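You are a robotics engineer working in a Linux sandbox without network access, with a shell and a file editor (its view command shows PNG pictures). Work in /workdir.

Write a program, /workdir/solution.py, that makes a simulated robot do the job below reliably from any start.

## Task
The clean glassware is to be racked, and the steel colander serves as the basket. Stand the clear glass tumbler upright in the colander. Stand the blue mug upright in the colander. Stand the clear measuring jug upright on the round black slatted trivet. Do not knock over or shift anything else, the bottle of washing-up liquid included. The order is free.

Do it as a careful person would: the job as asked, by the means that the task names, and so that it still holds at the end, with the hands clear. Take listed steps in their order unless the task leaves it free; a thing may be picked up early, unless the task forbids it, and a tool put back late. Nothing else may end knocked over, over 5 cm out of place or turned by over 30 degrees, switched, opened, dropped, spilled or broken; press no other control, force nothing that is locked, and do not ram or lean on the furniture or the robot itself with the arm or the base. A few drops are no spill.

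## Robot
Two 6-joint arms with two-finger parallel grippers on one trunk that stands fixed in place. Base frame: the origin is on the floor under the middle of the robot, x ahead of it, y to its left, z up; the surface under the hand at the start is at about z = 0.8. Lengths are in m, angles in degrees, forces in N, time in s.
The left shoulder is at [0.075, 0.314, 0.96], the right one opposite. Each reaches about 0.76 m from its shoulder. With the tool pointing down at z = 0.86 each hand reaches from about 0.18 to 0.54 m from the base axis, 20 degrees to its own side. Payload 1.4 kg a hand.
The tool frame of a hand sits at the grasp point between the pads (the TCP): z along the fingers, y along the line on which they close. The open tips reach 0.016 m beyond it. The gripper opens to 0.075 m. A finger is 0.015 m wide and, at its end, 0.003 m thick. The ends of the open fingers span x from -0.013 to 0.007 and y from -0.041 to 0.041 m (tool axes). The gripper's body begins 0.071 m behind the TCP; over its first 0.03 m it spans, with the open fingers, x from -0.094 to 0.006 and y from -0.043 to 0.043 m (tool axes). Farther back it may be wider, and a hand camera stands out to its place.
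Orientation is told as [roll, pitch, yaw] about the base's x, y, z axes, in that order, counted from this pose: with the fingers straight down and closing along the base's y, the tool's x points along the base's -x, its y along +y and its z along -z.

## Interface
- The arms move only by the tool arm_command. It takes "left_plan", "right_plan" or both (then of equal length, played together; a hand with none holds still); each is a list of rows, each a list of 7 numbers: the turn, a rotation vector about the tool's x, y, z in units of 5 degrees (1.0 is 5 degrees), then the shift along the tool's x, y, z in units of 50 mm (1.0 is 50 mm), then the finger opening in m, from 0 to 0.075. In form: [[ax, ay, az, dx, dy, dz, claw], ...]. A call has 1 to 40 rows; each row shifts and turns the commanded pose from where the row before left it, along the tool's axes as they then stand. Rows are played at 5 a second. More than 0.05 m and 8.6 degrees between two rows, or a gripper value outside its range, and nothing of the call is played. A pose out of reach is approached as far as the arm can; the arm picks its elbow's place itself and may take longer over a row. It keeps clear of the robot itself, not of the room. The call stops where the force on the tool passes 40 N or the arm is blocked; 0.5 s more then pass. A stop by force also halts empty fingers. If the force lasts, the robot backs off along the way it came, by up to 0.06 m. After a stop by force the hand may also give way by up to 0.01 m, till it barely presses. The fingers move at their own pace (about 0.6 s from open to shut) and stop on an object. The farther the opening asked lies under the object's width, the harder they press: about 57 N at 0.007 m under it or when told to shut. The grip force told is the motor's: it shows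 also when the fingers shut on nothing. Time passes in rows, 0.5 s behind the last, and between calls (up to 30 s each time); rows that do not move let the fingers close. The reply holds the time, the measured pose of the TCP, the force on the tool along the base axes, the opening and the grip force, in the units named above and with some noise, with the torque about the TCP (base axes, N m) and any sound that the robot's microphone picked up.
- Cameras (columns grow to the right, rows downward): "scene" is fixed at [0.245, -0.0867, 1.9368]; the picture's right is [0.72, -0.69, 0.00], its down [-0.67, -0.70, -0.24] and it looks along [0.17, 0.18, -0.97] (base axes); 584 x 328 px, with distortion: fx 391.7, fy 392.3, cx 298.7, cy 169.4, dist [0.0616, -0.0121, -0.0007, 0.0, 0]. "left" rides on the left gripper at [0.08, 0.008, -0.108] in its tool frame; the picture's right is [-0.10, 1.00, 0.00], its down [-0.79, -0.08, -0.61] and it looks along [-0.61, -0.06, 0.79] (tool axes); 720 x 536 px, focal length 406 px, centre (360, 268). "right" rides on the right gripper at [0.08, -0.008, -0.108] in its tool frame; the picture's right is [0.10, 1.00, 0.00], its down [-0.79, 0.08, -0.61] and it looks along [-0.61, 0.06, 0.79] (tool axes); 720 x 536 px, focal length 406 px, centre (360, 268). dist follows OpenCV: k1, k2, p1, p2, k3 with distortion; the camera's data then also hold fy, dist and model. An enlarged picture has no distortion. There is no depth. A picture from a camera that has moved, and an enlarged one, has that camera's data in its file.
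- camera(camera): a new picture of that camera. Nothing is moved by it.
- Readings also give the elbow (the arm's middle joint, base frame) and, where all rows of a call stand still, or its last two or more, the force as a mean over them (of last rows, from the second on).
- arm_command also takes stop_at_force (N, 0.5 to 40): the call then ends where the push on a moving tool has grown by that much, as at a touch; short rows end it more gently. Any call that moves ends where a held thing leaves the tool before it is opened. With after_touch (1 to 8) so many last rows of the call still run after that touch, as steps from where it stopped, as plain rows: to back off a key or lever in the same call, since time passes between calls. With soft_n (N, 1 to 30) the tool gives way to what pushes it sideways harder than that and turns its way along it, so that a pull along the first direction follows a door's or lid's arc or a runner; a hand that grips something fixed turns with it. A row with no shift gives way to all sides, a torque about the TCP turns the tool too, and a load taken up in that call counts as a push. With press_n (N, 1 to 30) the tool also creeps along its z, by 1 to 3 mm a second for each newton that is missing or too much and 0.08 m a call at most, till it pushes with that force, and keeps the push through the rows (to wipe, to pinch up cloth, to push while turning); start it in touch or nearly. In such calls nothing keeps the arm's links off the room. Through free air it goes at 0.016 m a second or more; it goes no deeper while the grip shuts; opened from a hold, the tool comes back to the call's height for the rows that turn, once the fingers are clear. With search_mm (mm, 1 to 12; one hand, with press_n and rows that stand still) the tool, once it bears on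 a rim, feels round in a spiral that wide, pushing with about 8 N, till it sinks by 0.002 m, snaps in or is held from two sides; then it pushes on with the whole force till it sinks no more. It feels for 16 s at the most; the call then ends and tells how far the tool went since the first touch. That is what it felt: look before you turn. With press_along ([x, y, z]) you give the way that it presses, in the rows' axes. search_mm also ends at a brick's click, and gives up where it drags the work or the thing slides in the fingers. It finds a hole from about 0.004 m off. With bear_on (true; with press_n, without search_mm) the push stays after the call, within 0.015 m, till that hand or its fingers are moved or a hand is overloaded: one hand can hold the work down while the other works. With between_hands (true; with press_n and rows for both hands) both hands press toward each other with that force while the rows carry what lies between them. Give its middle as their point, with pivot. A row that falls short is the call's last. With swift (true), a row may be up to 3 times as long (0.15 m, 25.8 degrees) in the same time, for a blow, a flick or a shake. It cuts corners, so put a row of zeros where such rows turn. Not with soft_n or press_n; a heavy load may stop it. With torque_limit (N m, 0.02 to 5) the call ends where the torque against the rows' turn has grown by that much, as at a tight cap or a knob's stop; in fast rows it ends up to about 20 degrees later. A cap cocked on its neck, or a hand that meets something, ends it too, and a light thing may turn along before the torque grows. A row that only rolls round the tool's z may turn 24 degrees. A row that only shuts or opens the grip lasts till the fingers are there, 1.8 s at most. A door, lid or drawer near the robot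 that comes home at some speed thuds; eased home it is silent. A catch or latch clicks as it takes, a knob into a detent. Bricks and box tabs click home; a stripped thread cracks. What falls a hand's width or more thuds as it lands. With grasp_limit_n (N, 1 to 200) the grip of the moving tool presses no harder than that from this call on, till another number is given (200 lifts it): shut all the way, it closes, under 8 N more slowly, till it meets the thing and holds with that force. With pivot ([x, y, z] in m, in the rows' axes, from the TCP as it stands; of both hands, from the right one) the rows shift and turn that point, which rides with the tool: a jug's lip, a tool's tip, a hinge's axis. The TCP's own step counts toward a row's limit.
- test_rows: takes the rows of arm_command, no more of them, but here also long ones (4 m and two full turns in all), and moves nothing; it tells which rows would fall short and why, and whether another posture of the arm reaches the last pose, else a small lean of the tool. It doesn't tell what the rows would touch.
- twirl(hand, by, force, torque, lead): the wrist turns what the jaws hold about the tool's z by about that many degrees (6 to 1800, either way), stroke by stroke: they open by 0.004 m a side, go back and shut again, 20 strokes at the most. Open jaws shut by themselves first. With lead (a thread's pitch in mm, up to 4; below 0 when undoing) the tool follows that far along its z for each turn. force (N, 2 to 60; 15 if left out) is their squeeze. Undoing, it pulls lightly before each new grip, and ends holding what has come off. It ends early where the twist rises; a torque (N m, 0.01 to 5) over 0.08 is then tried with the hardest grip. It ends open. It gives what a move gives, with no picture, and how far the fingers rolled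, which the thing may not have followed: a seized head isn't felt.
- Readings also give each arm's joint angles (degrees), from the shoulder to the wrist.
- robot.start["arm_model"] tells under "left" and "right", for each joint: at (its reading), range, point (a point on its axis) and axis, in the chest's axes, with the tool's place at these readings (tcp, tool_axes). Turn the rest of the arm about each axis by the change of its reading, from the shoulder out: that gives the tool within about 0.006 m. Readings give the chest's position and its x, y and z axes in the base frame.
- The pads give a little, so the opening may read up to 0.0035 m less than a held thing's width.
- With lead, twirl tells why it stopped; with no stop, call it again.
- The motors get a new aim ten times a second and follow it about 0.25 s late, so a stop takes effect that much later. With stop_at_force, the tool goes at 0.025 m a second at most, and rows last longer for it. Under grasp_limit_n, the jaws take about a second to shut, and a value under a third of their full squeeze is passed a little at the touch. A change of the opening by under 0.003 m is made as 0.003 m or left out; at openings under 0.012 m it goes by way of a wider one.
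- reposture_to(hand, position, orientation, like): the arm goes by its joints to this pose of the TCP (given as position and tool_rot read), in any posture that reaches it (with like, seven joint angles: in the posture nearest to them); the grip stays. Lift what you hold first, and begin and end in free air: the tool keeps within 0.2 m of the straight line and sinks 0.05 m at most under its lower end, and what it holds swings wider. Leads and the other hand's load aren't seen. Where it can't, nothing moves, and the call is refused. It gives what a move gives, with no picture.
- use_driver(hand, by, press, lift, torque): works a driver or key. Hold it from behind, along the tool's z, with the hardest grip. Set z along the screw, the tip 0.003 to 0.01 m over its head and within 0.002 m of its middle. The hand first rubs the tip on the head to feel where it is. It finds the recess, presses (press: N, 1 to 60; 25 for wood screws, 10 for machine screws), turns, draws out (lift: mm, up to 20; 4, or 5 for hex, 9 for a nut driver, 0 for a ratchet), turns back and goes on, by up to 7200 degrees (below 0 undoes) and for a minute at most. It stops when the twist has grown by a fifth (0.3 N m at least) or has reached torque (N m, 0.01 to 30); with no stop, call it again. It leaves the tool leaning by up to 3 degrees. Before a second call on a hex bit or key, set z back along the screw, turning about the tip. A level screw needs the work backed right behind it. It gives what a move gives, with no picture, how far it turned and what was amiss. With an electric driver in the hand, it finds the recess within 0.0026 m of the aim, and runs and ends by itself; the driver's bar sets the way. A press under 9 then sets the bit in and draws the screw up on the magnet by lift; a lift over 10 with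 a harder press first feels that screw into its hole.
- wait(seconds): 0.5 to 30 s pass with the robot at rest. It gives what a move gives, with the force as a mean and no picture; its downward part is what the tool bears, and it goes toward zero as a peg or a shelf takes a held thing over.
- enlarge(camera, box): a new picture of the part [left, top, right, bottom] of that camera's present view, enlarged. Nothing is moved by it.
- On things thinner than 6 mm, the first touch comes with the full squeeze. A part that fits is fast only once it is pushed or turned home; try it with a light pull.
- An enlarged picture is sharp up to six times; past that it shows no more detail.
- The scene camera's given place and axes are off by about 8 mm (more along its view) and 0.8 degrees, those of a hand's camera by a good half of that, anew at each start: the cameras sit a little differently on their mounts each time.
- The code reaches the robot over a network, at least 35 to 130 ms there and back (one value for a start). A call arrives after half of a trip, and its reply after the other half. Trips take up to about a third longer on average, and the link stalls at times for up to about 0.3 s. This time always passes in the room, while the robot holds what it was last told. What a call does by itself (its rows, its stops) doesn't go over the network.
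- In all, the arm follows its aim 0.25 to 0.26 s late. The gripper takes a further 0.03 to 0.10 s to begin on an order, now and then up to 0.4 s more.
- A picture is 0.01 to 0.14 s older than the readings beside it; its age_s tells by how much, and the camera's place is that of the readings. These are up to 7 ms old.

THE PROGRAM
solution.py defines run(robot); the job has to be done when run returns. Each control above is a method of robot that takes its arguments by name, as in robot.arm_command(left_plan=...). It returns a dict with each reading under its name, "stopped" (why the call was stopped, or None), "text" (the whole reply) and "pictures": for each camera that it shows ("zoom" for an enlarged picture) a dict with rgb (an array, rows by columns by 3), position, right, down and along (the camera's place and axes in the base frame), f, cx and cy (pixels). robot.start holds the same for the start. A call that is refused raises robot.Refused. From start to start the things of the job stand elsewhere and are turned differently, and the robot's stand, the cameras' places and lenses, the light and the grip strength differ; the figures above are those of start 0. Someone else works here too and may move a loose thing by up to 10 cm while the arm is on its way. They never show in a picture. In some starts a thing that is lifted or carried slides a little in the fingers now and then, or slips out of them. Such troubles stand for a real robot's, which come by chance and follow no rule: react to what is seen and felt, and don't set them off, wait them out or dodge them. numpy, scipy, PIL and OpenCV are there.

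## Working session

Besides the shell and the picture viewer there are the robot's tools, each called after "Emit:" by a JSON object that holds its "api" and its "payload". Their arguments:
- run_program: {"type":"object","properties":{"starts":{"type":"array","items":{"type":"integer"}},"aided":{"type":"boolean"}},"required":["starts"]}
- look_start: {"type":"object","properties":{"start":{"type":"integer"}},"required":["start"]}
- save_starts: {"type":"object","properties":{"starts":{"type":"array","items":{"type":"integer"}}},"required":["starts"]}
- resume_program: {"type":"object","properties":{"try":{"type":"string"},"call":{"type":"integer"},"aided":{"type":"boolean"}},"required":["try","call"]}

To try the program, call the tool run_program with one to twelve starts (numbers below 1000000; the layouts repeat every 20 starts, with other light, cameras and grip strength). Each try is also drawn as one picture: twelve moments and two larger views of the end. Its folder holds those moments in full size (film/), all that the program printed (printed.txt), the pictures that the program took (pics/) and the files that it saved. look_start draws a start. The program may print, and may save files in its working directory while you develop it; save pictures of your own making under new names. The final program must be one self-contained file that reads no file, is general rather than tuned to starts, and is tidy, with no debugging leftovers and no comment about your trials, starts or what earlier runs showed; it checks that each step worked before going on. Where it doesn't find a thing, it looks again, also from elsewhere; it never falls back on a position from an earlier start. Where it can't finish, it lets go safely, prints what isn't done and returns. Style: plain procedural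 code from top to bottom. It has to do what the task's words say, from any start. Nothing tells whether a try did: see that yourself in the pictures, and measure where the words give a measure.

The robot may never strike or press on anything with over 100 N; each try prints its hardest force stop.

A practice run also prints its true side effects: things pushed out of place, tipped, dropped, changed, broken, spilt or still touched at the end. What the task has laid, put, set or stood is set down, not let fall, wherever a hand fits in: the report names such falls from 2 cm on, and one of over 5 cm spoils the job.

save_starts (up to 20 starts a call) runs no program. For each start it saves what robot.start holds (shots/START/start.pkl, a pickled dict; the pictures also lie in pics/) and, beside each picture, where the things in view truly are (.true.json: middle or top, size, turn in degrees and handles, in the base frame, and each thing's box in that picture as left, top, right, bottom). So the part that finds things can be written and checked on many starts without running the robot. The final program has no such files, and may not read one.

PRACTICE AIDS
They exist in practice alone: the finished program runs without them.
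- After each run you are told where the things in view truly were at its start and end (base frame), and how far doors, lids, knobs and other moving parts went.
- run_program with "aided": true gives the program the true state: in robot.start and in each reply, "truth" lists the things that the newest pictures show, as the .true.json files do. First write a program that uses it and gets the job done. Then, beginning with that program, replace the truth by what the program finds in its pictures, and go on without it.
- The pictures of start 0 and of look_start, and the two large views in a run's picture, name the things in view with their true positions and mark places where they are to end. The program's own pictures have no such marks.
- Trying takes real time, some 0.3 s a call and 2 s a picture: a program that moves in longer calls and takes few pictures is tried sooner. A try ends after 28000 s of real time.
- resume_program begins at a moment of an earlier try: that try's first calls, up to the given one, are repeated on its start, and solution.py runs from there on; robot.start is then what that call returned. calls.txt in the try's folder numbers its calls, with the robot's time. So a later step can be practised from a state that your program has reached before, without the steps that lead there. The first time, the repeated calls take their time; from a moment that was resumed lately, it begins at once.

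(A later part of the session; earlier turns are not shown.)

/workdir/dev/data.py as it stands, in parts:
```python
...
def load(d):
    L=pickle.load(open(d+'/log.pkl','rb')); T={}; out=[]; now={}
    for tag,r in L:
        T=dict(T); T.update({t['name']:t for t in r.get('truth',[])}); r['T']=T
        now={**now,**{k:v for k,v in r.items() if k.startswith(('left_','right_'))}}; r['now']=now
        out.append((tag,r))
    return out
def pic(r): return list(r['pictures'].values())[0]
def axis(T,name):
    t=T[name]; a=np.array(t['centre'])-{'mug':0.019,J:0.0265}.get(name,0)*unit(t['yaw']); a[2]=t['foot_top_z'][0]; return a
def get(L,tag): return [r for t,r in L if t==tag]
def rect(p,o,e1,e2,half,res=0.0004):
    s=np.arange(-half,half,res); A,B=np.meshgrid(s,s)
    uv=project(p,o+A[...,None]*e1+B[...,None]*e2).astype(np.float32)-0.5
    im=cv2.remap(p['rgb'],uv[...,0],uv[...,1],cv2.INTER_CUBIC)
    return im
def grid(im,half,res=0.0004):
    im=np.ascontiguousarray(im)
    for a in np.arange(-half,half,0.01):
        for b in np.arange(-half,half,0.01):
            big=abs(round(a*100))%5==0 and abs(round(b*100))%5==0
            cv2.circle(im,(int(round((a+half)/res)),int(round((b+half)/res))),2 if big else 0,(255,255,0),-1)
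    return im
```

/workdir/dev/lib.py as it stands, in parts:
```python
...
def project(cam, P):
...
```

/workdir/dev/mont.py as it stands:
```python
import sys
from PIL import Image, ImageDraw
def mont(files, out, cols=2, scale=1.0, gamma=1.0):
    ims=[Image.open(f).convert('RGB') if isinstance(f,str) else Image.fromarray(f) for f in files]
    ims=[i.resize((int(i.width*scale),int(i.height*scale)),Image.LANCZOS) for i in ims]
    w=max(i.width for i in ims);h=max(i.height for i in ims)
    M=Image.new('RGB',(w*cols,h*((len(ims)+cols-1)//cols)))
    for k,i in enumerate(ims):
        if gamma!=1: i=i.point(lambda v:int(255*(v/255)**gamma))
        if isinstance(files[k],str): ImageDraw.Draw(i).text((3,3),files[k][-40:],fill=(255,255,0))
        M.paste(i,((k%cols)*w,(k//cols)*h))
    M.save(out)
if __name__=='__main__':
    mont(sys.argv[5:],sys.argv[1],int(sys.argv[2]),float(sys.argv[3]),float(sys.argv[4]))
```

View /tmp/a.png

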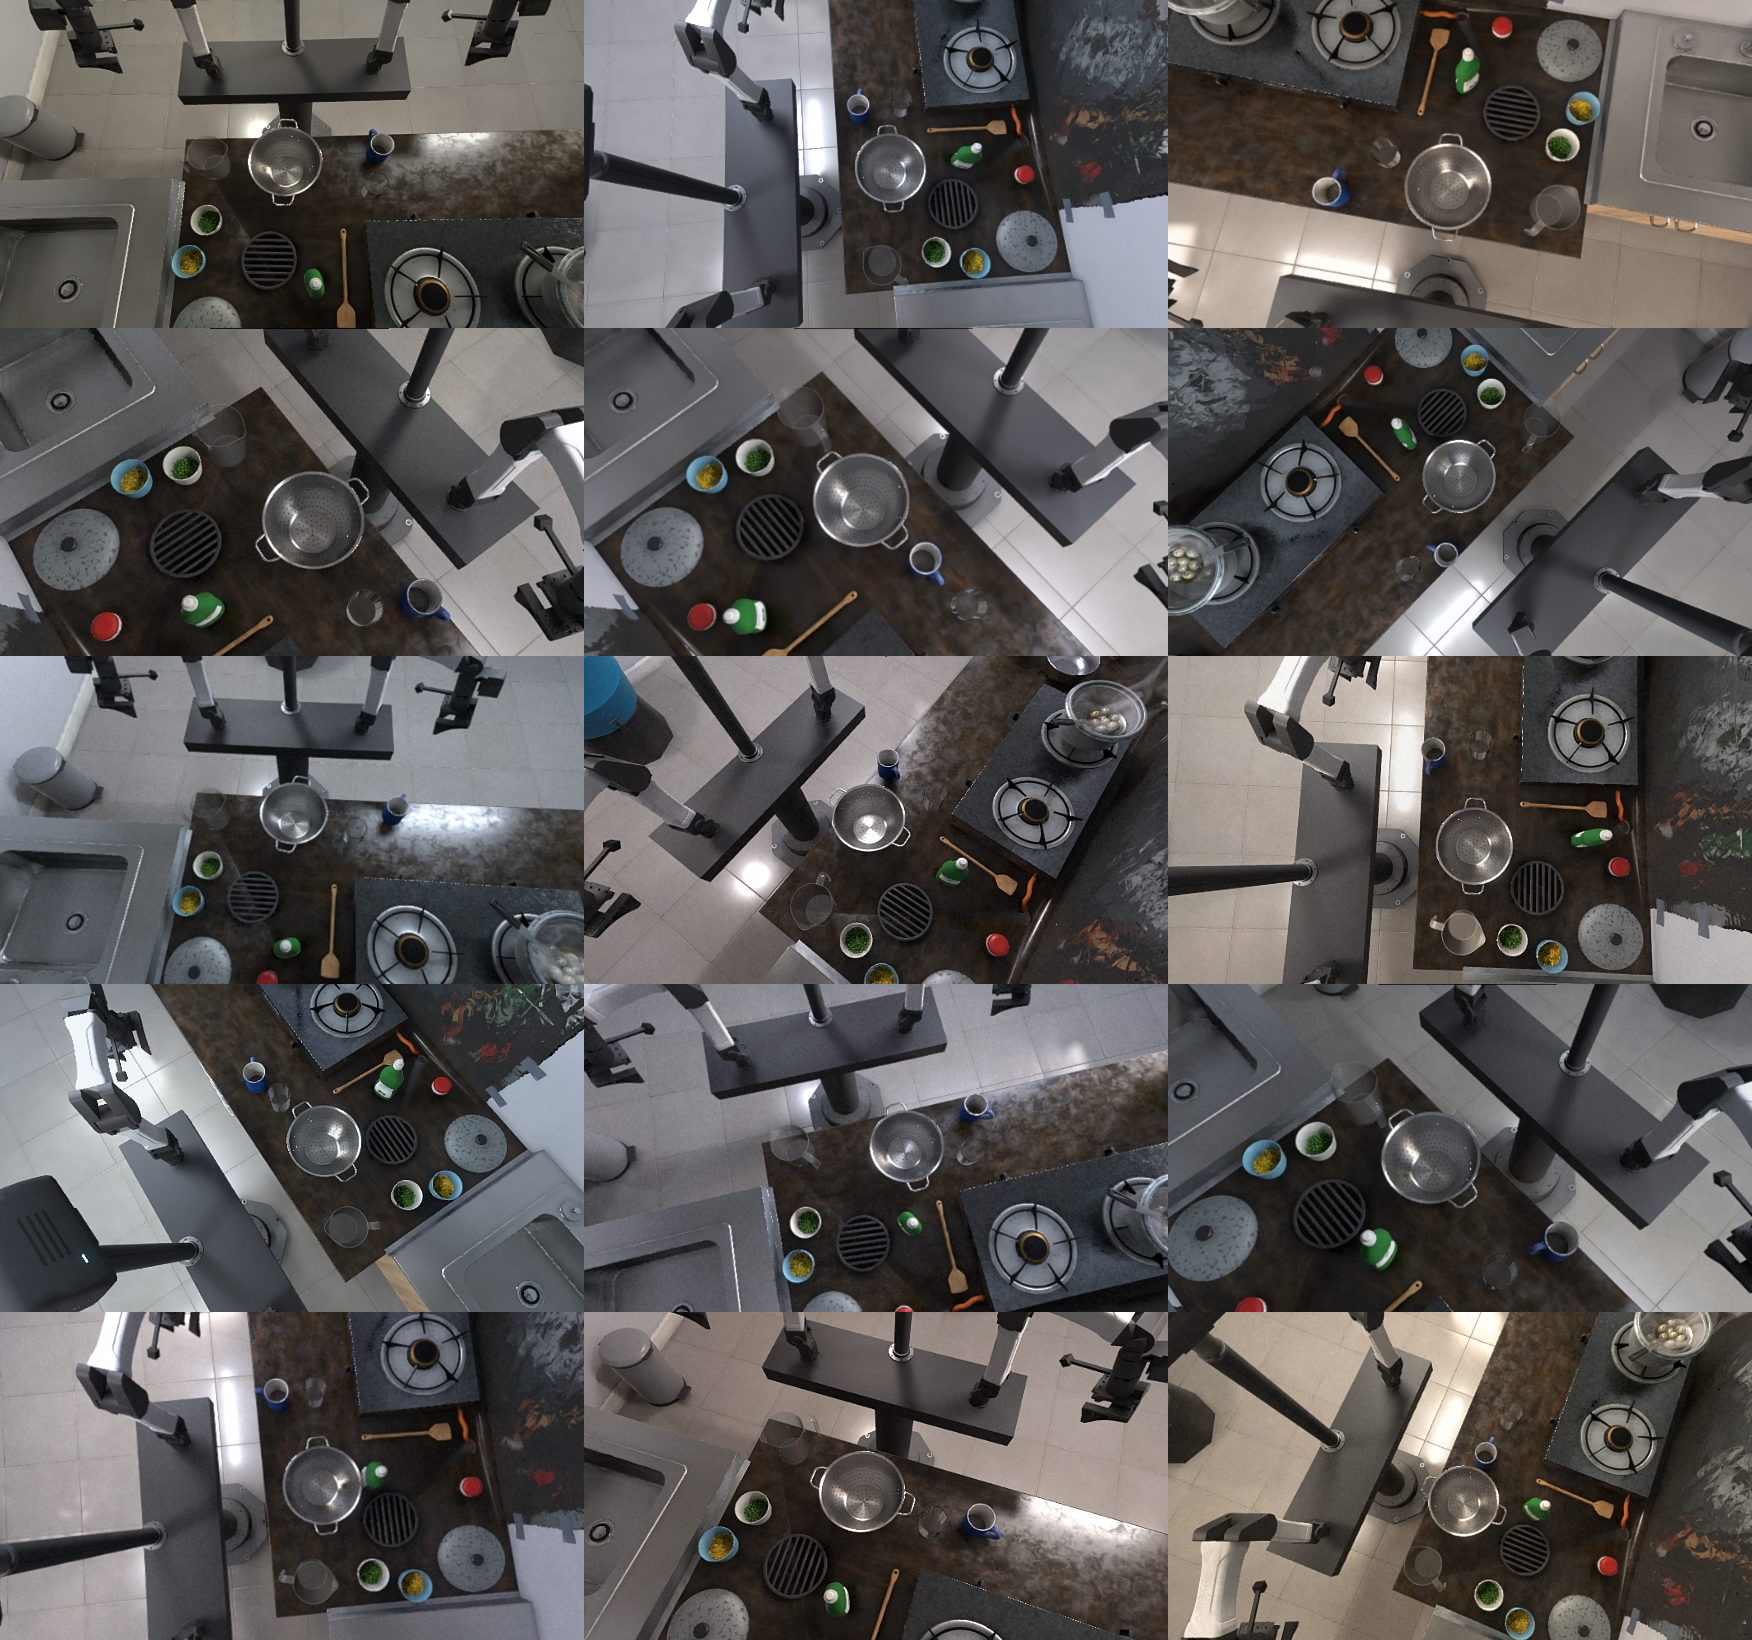

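View /tmp/b.png

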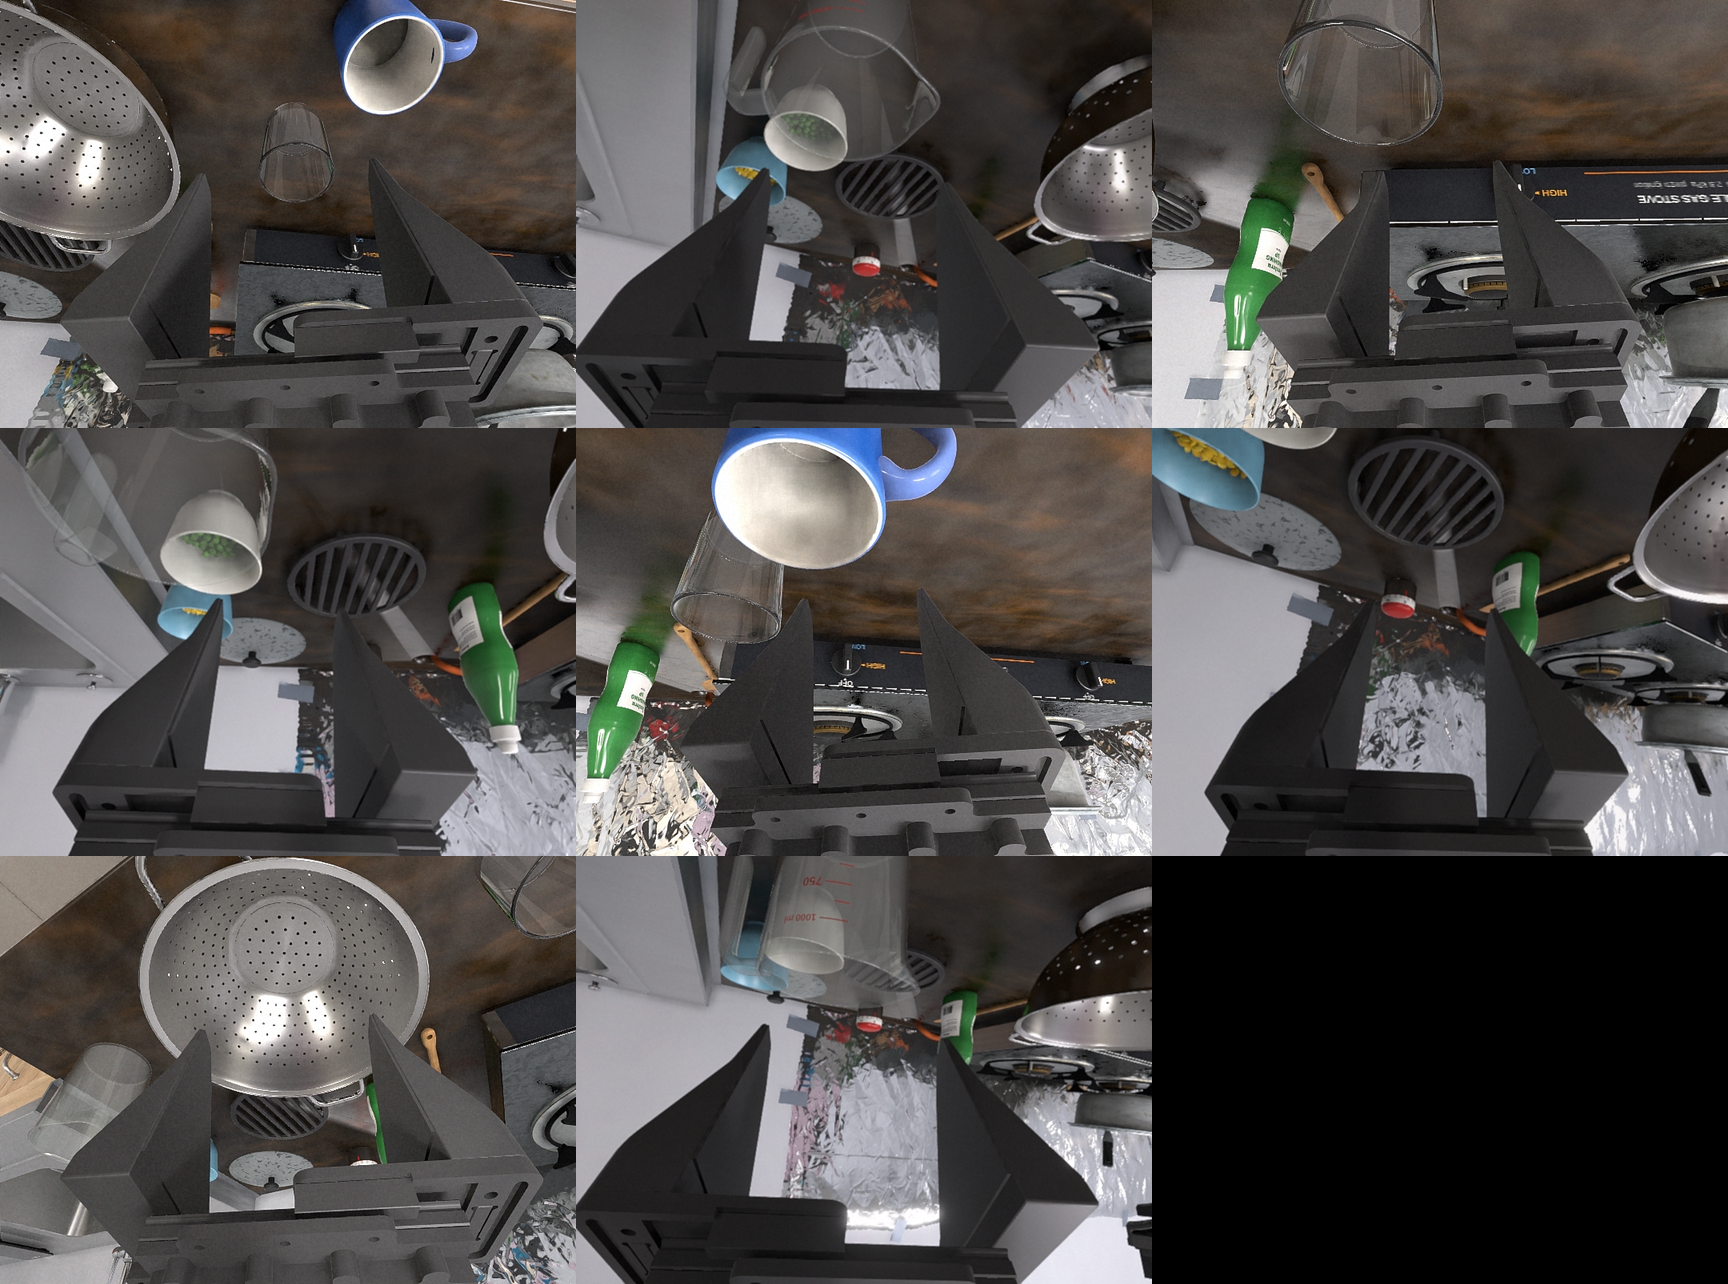

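```bash
cd /workdir && cat > /tmp/v2.py <<'EOF'
import sys; sys.path.insert(0,'dev')
from data import *
ds=sorted(glob.glob('runs/00[89]_*'))
a=[];b=[]
for d in ds:
    L=load(d); a.append(pic(get(L,'zoom tumbler')[0])['rgb']); b.append(pic(get(L,'zoom '+J)[0])['rgb'])
print([x.shape for x in a])
mont(a,'/tmp/a.png',5,1.0)
mont(b,'/tmp/b.png',5,1.0)
for r in get(L,'tile')[:4]: print({k:v for k,v in pic(r).items() if k!='rgb'}, pic(r)['rgb'].shape)
print({k:v for k,v in pic(get(L,'scene')[0]).items() if k!='rgb'})
EOF
python3 /tmp/v2.py
```

```text
[(327, 584, 3), (327, 584, 3), (327, 584, 3), (327, 584, 3), (327, 584, 3), (327, 584, 3), (327, 584, 3), (327, 584, 3), (327, 584, 3), (327, 584, 3), (327, 584, 3), (327, 584, 3), (327, 584, 3), (327, 584, 3), (327, 584, 3)]
{'position': array([ 0.5431, -0.1652,  1.9781]), 'right': array([0.9294, 0.369 , 0.    ]), 'down': array([ 0.3618, -0.9114, -0.1962]), 'along': array([-0.0724,  0.1823, -0.9806]), 'f': 923.2, 'cx': 857.2, 'cy': 488.8, 'age_s': 0.062} (327, 584, 3)
{'position': array([ 0.5431, -0.1652,  1.9781]), 'right': array([0.9294, 0.369 , 0.    ]), 'down': array([ 0.3618, -0.9114, -0.1962]), 'along': array([-0.0724,  0.1823, -0.9806]), 'f': 921.8, 'cx': 858.9, 'cy': 179.2, 'age_s': 0.065} (327, 584, 3)
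{'position': array([ 0.5431, -0.1652,  1.9781]), 'right': array([0.9294, 0.369 , 0.    ]), 'down': array([ 0.3618, -0.9114, -0.1962]), 'along': array([-0.0724,  0.1823, -0.9806]), 'f': 923.2, 'cx': 858.1, 'cy': -132.4, 'age_s': 0.069} (327, 584, 3)
{'position': array([ 0.5431, -0.1652,  1.9781]), 'right': array([0.9294, 0.369 , 0.    ]), 'down': array([ 0.3618, -0.9114, -0.1962]), 'along': array([-0.0724,  0.1823, -0.9806]), 'f': 919.6, 'cx': 311.2, 'cy': 491.9, 'age_s': 0.072} (327, 584, 3)
{'position': array([ 0.5431, -0.1652,  1.9781]), 'right': array([0.9294, 0.369 , 0.    ]), 'down': array([ 0.3618, -0.9114, -0.1962]), 'along': array([-0.0724,  0.1823, -0.9806]), 'f': 312.3, 'cx': 298.7, 'cy': 169.4, 'fy': 312.8, 'dist': array([ 0.0616, -0.0121, -0.0007,  0.    ,  0.    ]), 'model': 'radial', 'age_s': 0.078}
```

View /tmp/a.png

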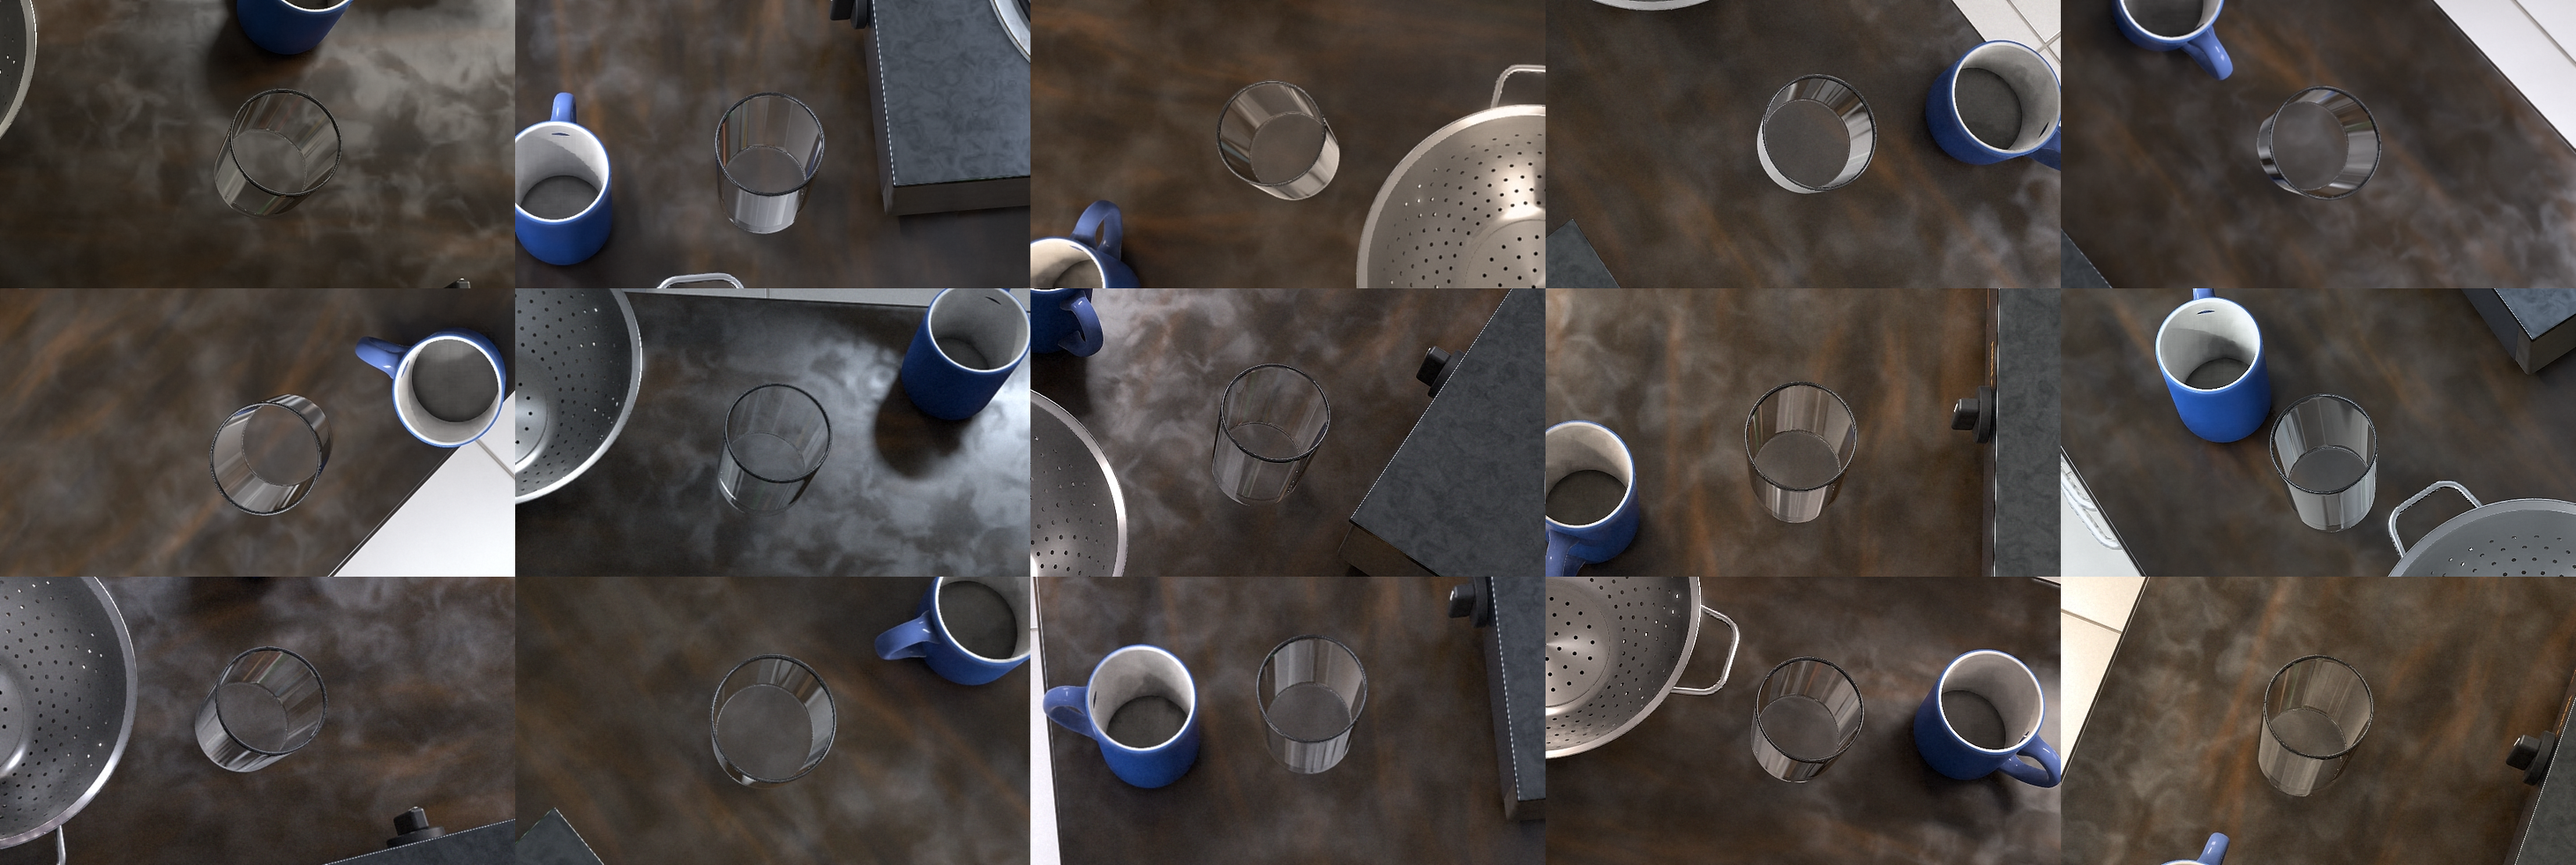

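View /tmp/b.png

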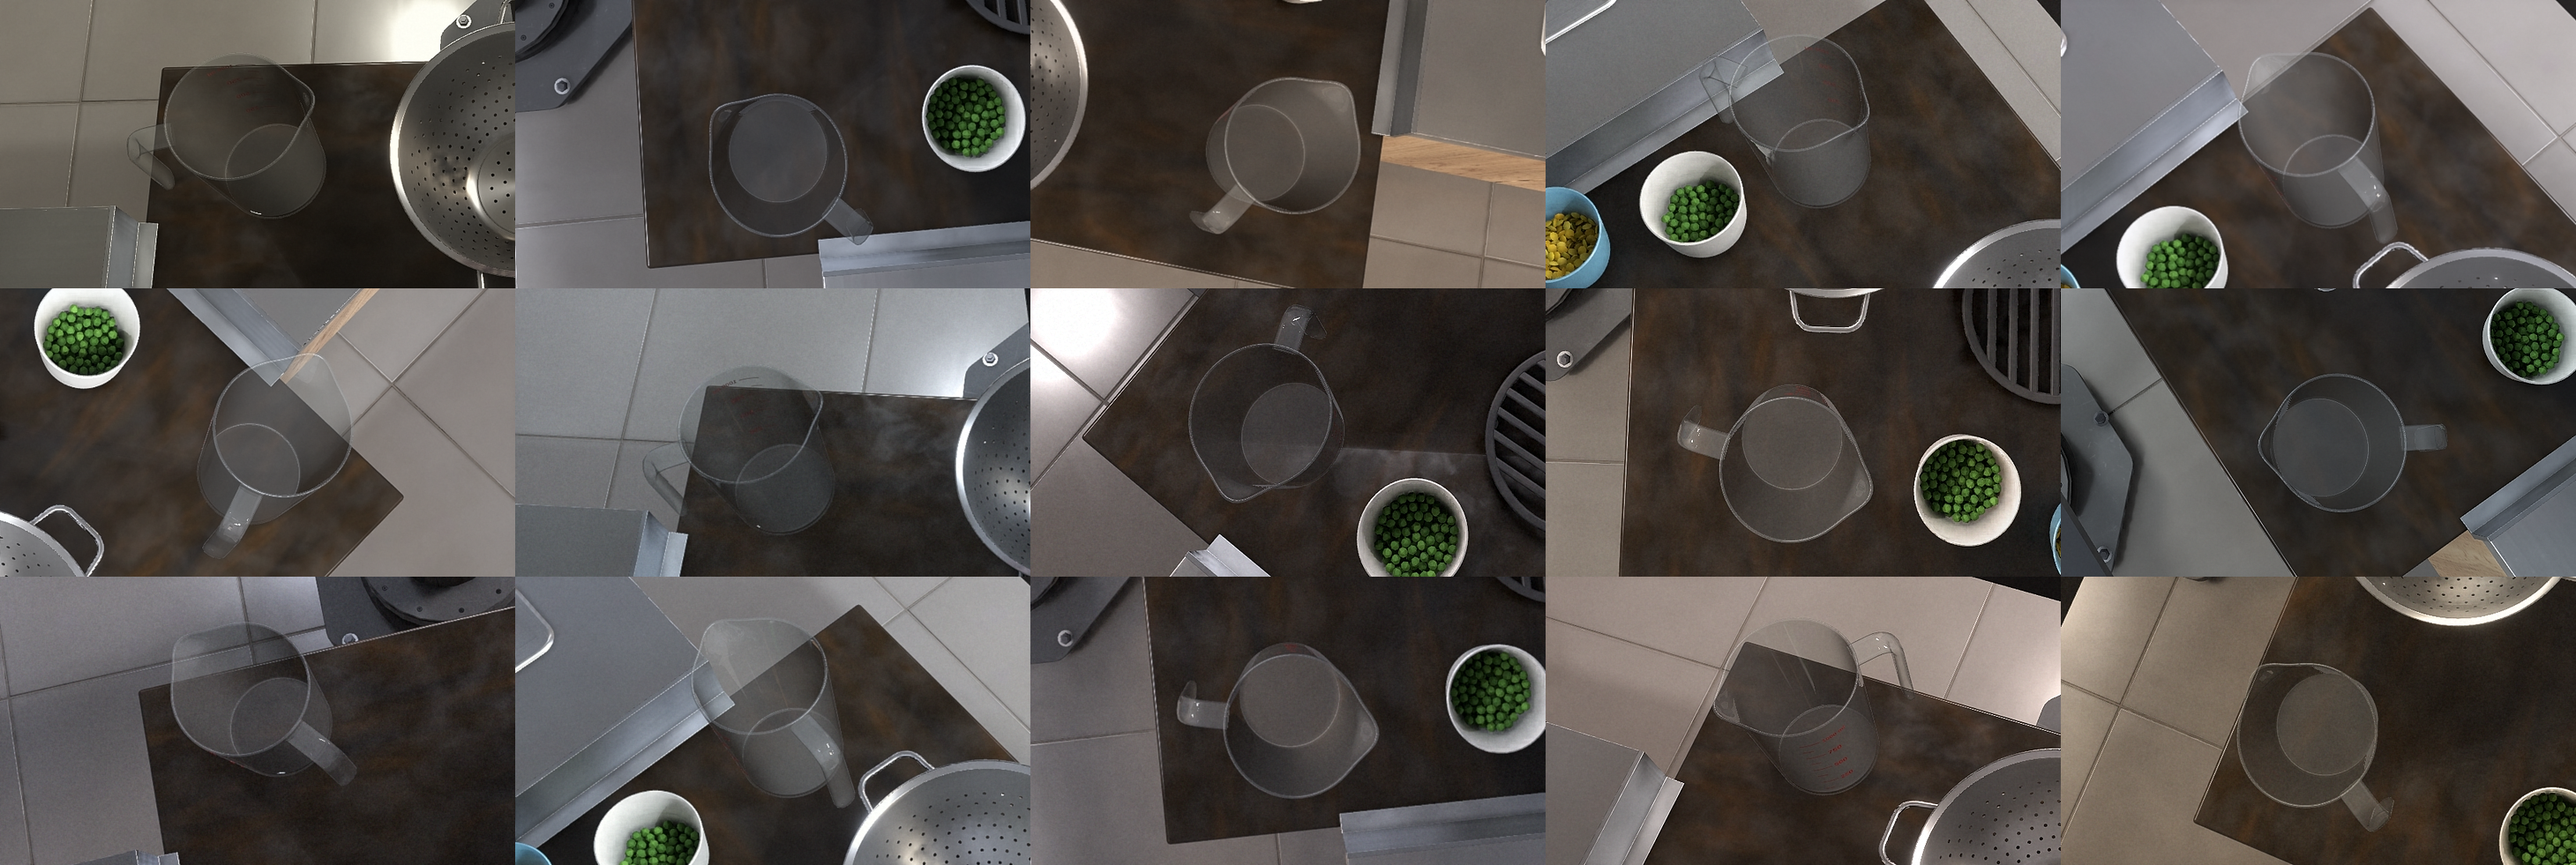

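```bash
cd /workdir && cat > dev/see0.py <<'EOF'
import numpy as np, cv2
from lib import project, unit
Z=np.array([0,0,1.0])
def edges(rgb):
    image = cv2.GaussianBlur(np.sqrt(rgb.astype(np.float32) + 4), (0, 0), 0.8)
    gx, gy = cv2.Sobel(image, -1, 1, 0), cv2.Sobel(image, -1, 0, 1)
    power = (gx * gx + gy * gy).sum(2)
    field = np.dstack([(gy * gy - gx * gx).sum(2), -2 * (gx * gy).sum(2)])
    level = cv2.GaussianBlur(np.sqrt(power), (0, 0), 3) + 1.5*np.sqrt(np.median(power))
    return field / (np.sqrt(power + 1e-6) * level)[..., None]
def view(p):
    return dict(p, edges=edges(p['rgb']))
def mosaic(tiles):
    first=tiles[0]; size=(1720,970)
    out=dict(first, rgb=np.zeros((size[1],size[0],3),np.uint8), edges=np.zeros((size[1],size[0],2),np.float32))
    for t in tiles:
        t=view(t); s=first['f']/t['f']
        M=np.array([[s,0,first['cx']-0.5-s*(t['cx']-0.5)],[0,s,first['cy']-0.5-s*(t['cy']-0.5)]])
        for k in ('rgb','edges'):
            cv2.warpAffine(t[k],M,size,out[k],borderMode=cv2.BORDER_TRANSPARENT)
    return out
def ring(r,z,n=64,a0=0,a1=360):
    a=np.radians(np.linspace(a0,a1,n+1)); return np.stack([r*np.cos(a),r*np.sin(a),0*a+z],1)
def segs(*lines):
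    return np.concatenate([np.stack([l[:-1],l[1:]],1) for l in lines])
def sample(img,uv):
    uv=(uv-0.5).astype(np.float32)
    return cv2.remap(img,uv,None,cv2.INTER_LINEAR)
def support(v,field,S,places):
    out=[]
    for i in range(0,len(places),4000):
        uv=project(v,places[i:i+4000,None,None]+S)
        d=uv[:,:,1]-uv[:,:,0]
        f=sample(field,uv.mean(2))
        out.append((f[...,0]*(d[...,0]**2-d[...,1]**2)+f[...,1]*2*d[...,0]*d[...,1])/((d*d).sum(2)+1e-9))
    return np.concatenate(out)
def lattice(c,half,step):
    ax=[c[i]+np.arange(-int(half[i]/step),int(half[i]/step)+1)*step for i in range(3)]
    return np.stack(np.meshgrid(*ax,indexing='ij'),-1).reshape(-1,3)
def blur(v,c,step):
    s=0.5*step*v['f']/np.linalg.norm(c-v['position'])
    return cv2.GaussianBlur(v['edges'],(0,0),max(s,0.5))
def fit(v,S,c,half,step=0.003,dz=0.0):
    c=np.array(c,float); h=np.array([half,half,dz])
    while step>0.0003:
        P=lattice(c,h,step); s=support(v,blur(v,c,step),S,P).mean(1)
        c=P[s.argmax()]; h=np.array([1,1,dz>0])*step*1.51; step/=2
    return c,s.max()
EOF
cat > /tmp/r.py <<'EOF'
import sys; sys.path.insert(0,'dev')
from data import *
from see0 import *
np.set_printoptions(precision=2,suppress=True,linewidth=250)
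ds=sorted(glob.glob('runs/00[89]_*'))
prof={}
M={'tumbler':(0.0385,0.092),'mug':(0.037,0.095),J:(0.0585,0.145),'colander':(0.117,0.125),'trivet':(0.09,0.018)}
for d in ds:
    L=load(d); T=get(L,'scene')[0]['T']; m=mosaic([pic(r) for r in get(L,'tile')])
    line=d[-7:]
    for n,(r,z) in M.items():
        if n not in T: continue
        a=axis(T,n)
        v=view(pic(get(L,'zoom '+n)[0])) if get(L,'zoom '+n) else m
        c,s=fit(v,segs(ring(r,z)),a,0.04)
        line+=f' | {n[:4]} {(c-a)[:2]*1000} {s:.2f}'
        rs=r+np.arange(-15,6)*0.001
        prof.setdefault(n,[]).append([support(v,v['edges'],segs(ring(q,z)),c[None]).mean() for q in rs])
        if n in ('tumbler',J):
            prof.setdefault(n+'base',[]).append([[support(v,v['edges'],segs(ring(q,zz)),c[None]).mean() for q in (0.025 if n=='tumbler' else 0.04)+np.arange(12)*0.001] for zz in np.arange(-0.004,0.022,0.002)])
    print(line)
for n in prof:
    print(n, M.get(n)); print(np.mean(prof[n],0))
EOF
time python3 /tmp/r.py
```

```text
start23 | tumb [ 3.  13.5] 1.26 | mug [-1.5 16.5] 1.28 | meas [ 0. -6.] 1.08 | cola [3.38 9.  ] 1.28 | triv [1.5  8.63] 1.58
start28 | tumb [-5.25 -9.75] 1.17 | mug [-3.  -4.5] 1.42 | meas [ 4.5  -9.37] 1.37 | cola [-6.38 -1.5 ] 1.05 | triv [-7.88 -4.5 ] 1.51
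start30 | tumb [3.   7.88] 1.09 | mug [ 6.38 12.  ] 1.27 | meas [-7.12 16.5 ] 1.18 | cola [ 6.75 11.25] 1.22 | triv [ 0.38 10.13] 1.69
start21 | tumb [-10.12  -4.12] 1.25 | mug [-13.5   -2.25] 1.14 | meas [ -7.5  -10.12] 0.91 | cola [-16.5  -4.5] 1.05 | triv [-17.25  -1.5 ] 1.41
start22 | tumb [ 0. -3.] 1.02 | mug [-0.38 -3.  ] 1.24 | meas [3.75 7.5 ] 1.07 | cola [ 3. -6.] 1.22 | triv [ 1.5  -1.13] 1.72
start24 | tumb [-14.25   1.88] 1.20 | mug [-11.62   5.25] 1.25 | meas [-12.75  12.38] 1.04 | cola [-8.62  0.38] 1.28 | triv [-12.     3.37] 1.58
start25 | tumb [8.25 0.  ] 1.27 | mug [ 6.37 -1.5 ] 1.27 | meas [24.75 -3.  ] 0.72 | cola [14.25  0.38] 1.10 | triv [11.62  7.5 ] 0.96
start26 | tumb [-16.5  -3. ] 1.14 | mug [-18.75  -3.75] 1.42 | meas [-13.13   2.63] 0.88 | cola [-9.38 -6.  ] 1.25 | triv [-9.38 -3.  ] 1.64
start27 | tumb [ -3.75 -10.12] 1.08 | mug [ -7.5  -10.12] 1.15 | meas [-13.88 -15.75] 0.88 | cola [ -1.12 -18.  ] 1.03 | triv [  0.   -14.62] 1.21
start29 | tumb [ -6.75 -16.5 ] 1.20 | mug [ -3.   -15.37] 1.54 | meas [  3.75 -12.37] 1.38 | cola [ -7.12 -10.13] 1.61 | triv [-11.25 -12.  ] 1.20
start31 | tumb [-9.38  6.75] 0.96 | mug [-12.38  11.63] 1.34 | meas [-10.13   7.5 ] 0.90 | cola [-11.62   0.38] 1.09 | triv [-13.12  -0.38] 1.22
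start32 | tumb [ -7.87 -10.12] 1.07 | mug [ -7.87 -12.38] 1.25 | meas [-4.88  0.37] 0.92 | cola [ -5.63 -13.88] 1.19 | triv [-7.5  -9.75] 1.59
start33 | tumb [16.5  13.13] 1.03 | mug [16.12 16.5 ] 1.06 | meas [ 0.37 14.25] 0.89 | cola [15.38  7.88] 1.12 | triv [16.12  9.75] 1.25
start36 | tumb [-3. -3.] 1.24 | mug [-5.62  0.  ] 1.27 | meas [-9.38  6.75] 1.02 | cola [-2.62 -5.62] 1.09 | triv [-3.75  0.38] 1.65
start38 | tumb [-6.38 -0.75] 1.03 | mug [-5.63  3.  ] 1.15 | meas [ 4.5  -8.25] 0.97 | cola [-2.25 -2.25] 1.24 | triv [-7.12 -0.75] 1.63
tumbler (0.0385, 0.092)
[-0.03 -0.03 -0.02 -0.01  0.    0.02  0.03  0.04  0.04  0.04  0.05  0.08  0.23  0.47  0.73  1.19  0.84  0.63  0.36  0.09  0.01]
tumblerbase None
[[0.06 0.05 0.07 0.08 0.12 0.2  0.34 0.42 0.38 0.32 0.24 0.21]
 [0.05 0.05 0.07 0.07 0.1  0.14 0.27 0.42 0.44 0.39 0.29 0.25]
 [0.04 0.05 0.06 0.08 0.09 0.12 0.19 0.38 0.47 0.47 0.37 0.31]
 [0.03 0.03 0.05 0.08 0.09 0.11 0.14 0.31 0.47 0.54 0.48 0.36]
 [0.03 0.03 0.02 0.06 0.1  0.12 0.14 0.24 0.44 0.59 0.59 0.41]
 [0.03 0.04 0.02 0.02 0.09 0.13 0.16 0.22 0.4  0.59 0.66 0.5 ]
 [0.02 0.04 0.03 0.01 0.05 0.13 0.16 0.23 0.4  0.56 0.66 0.57]
 [0.01 0.03 0.03 0.02 0.04 0.1  0.19 0.26 0.4  0.52 0.63 0.56]
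 [0.01 0.03 0.04 0.02 0.04 0.09 0.18 0.31 0.41 0.51 0.56 0.53]
 [0.01 0.04 0.04 0.03 0.04 0.1  0.19 0.31 0.44 0.48 0.5  0.47]
 [0.01 0.03 0.05 0.06 0.06 0.12 0.22 0.31 0.44 0.44 0.43 0.39]
 [0.01 0.02 0.06 0.08 0.07 0.14 0.26 0.32 0.4  0.4  0.37 0.31]
 [0.01 0.03 0.07 0.1  0.09 0.18 0.28 0.34 0.35 0.34 0.3  0.26]]
mug (0.037, 0.095)
[0.07 0.1  0.1  0.1  0.11 0.09 0.11 0.12 0.12 0.12 0.15 0.19 0.31 0.45 0.82 1.32 1.02 1.12 0.87 0.57 0.31]
measuring jug (0.0585, 0.145)
[0.07 0.07 0.06 0.06 0.06 0.07 0.07 0.07 0.06 0.05 0.07 0.12 0.29 0.45 0.68 1.06 0.79 0.7  0.57 0.25 0.1 ]
measuring jugbase None
[[0.07 0.1  0.14 0.16 0.19 0.26 0.32 0.36 0.48 0.56 0.61 0.62]
 [0.06 0.07 0.11 0.16 0.2  0.25 0.31 0.4  0.55 0.62 0.65 0.67]
 [0.06 0.06 0.08 0.12 0.2  0.27 0.32 0.43 0.6  0.67 0.7  0.68]
 [0.05 0.06 0.07 0.1  0.19 0.29 0.36 0.49 0.59 0.7  0.76 0.63]
 [0.05 0.06 0.08 0.11 0.17 0.26 0.43 0.55 0.57 0.7  0.73 0.6 ]
 [0.07 0.07 0.09 0.14 0.18 0.29 0.45 0.55 0.62 0.7  0.61 0.51]
 [0.07 0.08 0.12 0.16 0.23 0.33 0.42 0.52 0.67 0.65 0.51 0.41]
 [0.08 0.11 0.15 0.21 0.29 0.3  0.42 0.53 0.59 0.57 0.45 0.35]
 [0.1  0.14 0.2  0.26 0.28 0.33 0.44 0.48 0.5  0.46 0.42 0.35]
 [0.12 0.18 0.24 0.26 0.29 0.36 0.41 0.43 0.43 0.37 0.35 0.36]
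 [0.15 0.21 0.25 0.28 0.31 0.34 0.38 0.4  0.37 0.31 0.28 0.3 ]
 [0.19 0.22 0.26 0.28 0.3  0.32 0.38 0.37 0.33 0.25 0.22 0.25]
 [0.22 0.25 0.25 0.27 0.28 0.31 0.37 0.35 0.3  0.22 0.18 0.22]]
colander (0.117, 0.125)
[0.11 0.11 0.11 0.12 0.16 0.24 0.36 0.49 0.58 0.61 0.55 0.46 0.47 0.67 1.01 1.23 1.09 0.78 0.57 0.48 0.47]
trivet (0.09, 0.018)
[-0.12 -0.1  -0.06  0.07  0.36  0.74  0.98  0.86  0.56  0.32  0.21  0.22  0.34  0.65  1.2   1.53  1.23  0.66  0.34  0.29  0.32]
real	0m10.497s
user	0m11.281s
sys	0m0.783s
```

```bash
cd /workdir && cat > /tmp/r2.py <<'EOF'
import sys; sys.path.insert(0,'dev')
from data import *
from see0 import *
np.set_printoptions(precision=1,suppress=True,linewidth=250)
ds=sorted(glob.glob('runs/00[89]_*'))
M={'tumbler':(0.0385,0.092),'mug':(0.037,0.095),'colander':(0.117,0.125),'trivet':(0.09,0.018),'cup of peas':(0.047,0.075),J:(0.0585,0.145)}
R=[]
for d in ds:
    L=load(d); T=get(L,'scene')[0]['T']; m=mosaic([pic(r) for r in get(L,'tile')])
    A=[];C=[]
    for n,(r,z) in M.items():
        a=axis(T,n)
        v=view(pic(get(L,'zoom '+n)[0])) if get(L,'zoom '+n) else m
        c,s=fit(v,segs(ring(r,z)),a,0.04); A.append(a[0]+1j*a[1]); C.append(c[0]+1j*c[1])
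    A=np.array(A);C=np.array(C)
    k=np.polyfit(C[:5],A[:5],1); e=(np.polyval(k,C)-A)*1000
    loc=[e[i]*np.exp(-1j*np.radians(T[n]['yaw'])) for i,n in enumerate(M)]
    R.append(loc)
    print(d[-7:],'scale %.3f rot %.2f'%(abs(k[0]),np.degrees(np.angle(k[0]))),np.array(loc),T[J]['yaw'])
print(np.mean(R,0))
EOF
time python3 /tmp/r2.py
```

```text
start23 scale 0.987 rot 0.36 [-0.7-0.6j  1.5-1.9j  4.2-1.j  -1. -1.5j  0.8-1.5j 13.3-0.j ] -78.0
start28 scale 1.009 rot 0.25 [ 2.6-1.7j  1.5-0.1j -2.8-1.2j  0.5-0.2j  0.8+1.6j 13.2+1.5j] -44.0
start30 scale 1.003 rot 0.39 [-0.2-2.7j -0.2+1.8j  3. +0.1j -0.7-1.5j  1.1+0.4j 10. +1.1j] 146.0
start21 scale 1.004 rot 0.34 [-1.7-2.8j  1.1+0.7j -1.9-2.1j -0.6+2.j   0.4+0.4j 12.2+3.3j] -58.0
start22 scale 0.998 rot -0.26 [-0.2-0.5j  0.5+0.7j  2.2+1.7j -1.9-0.8j  0.8-0.6j 12. -1.j ] 89.0
start24 scale 0.997 rot -0.19 [ 1.7+1.1j  1.7+2.4j  1.8+2.5j -0.9-2.j   0.8+0.4j 11.7-1.2j] 108.0
start25 scale 1.009 rot -0.93 [ 0.2+0.3j  0.9-0.7j -2. +1.j  -0.2-0.4j -0.3-0.8j  9.5+3.7j] -65.0
start26 scale 0.991 rot -0.81 [ 1.4-0.2j -1.7+0.8j  3.8-0.3j  0.7-0.5j  0.8-0.6j 11.7+0.4j] 112.0
start27 scale 0.984 rot -0.34 [-0.5-0.6j -1. -1.1j  2.5+1.4j -1.6-1.6j  0.2+0.3j 13. -0.9j] 166.0
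start29 scale 1.015 rot 0.21 [ 1.8-1.3j  1.6-0.8j -1.4-0.6j  1.4-0.9j -0.5+1.7j 11.1+0.4j] -30.0
start31 scale 0.984 rot 0.66 [-0.5-0.1j  1.2+1.8j -1.6+3.6j  2.1+1.9j  0.7+0.1j 12.3+0.7j] 40.0
start32 scale 0.999 rot -0.17 [-1.3-0.7j  0.4-0.2j  1.7+1.5j -1.6-1.j   0.9-0.7j 12.7-1.3j] 90.0
start33 scale 0.990 rot 0.25 [ 0.3-0.7j -0.1-2.1j  2.8+0.1j -1.3-0.8j -0.3+0.4j 14.1-3.2j] 168.0
start36 scale 0.999 rot -0.21 [ 0.6+1.5j  1.6+1.6j  3.3+1.j   0.7-1.9j -0.2-0.9j 11.4-2.5j] 137.0
start38 scale 0.999 rot 0.01 [-0.2+1.2j  3.3+0.2j -3.3+1.6j -1.9-0.j   0.9-0.3j 12.5-1.5j] -29.0
[ 0.2-0.5j  0.8+0.2j  0.8+0.6j -0.4-0.6j  0.5-0.j  12. -0.j ]
real	0m10.842s
user	0m11.884s
sys	0m0.694s
```

```bash
cd /workdir && sed -i 's/J:0.0265/J:0.0145/' dev/data.py && cat > /tmp/r3.py <<'EOF'
import sys; sys.path.insert(0,'dev')
from data import *
from see0 import *
from scipy.spatial.transform import Rotation as Rot
np.set_printoptions(precision=1,suppress=True,linewidth=250)
ds=sorted(glob.glob('runs/00[89]_*'))
acc={}
for d in ds:
    L=load(d)
    for tag in ('zoom '+J,):
        r=get(L,tag)[0]; T=r['T']; v=view(pic(r)); a=axis(T,J); yaw=T[J]['yaw']
        Rz=Rot.from_euler('z',yaw,degrees=True).as_matrix()
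        c,s=fit(v,segs(ring(0.0585,0.145,50,-140,140),ring(0.05,0.002,30))@Rz.T,a,0.04)
        mag=np.linalg.norm(v['edges'],axis=2); p=dict(v,rgb=mag)
        acc.setdefault('top',[]).append(rect(p,c+0.145*Z,Rz[:,0],Rz[:,1],0.12))
        acc.setdefault('top2',[]).append(rect(p,c+0.133*Z,Rz[:,0],Rz[:,1],0.12))
        w=abs((c-v['position'])@Rz[:,1])
        if w>0.25:
          for sgn in (-1,1): acc.setdefault('side',[]).append(rect(p,c+0.08*Z+sgn*0.0105*Rz[:,1],Rz[:,0],-Z,0.12))
ims=[grid(np.repeat(np.clip(np.mean(x,0)*170,0,255).astype(np.uint8)[...,None],3,2),0.12) for x in acc.values()]
mont(ims,'/tmp/a.png',3)
L=load('runs/007_start15')
mont([pic(r)['rgb'] for r in get(L,'R')],'/tmp/b.png',3,0.8,0.7)
EOF
time python3 /tmp/r3.py
```

```text
real	0m5.625s
user	0m4.670s
sys	0m1.266s
```

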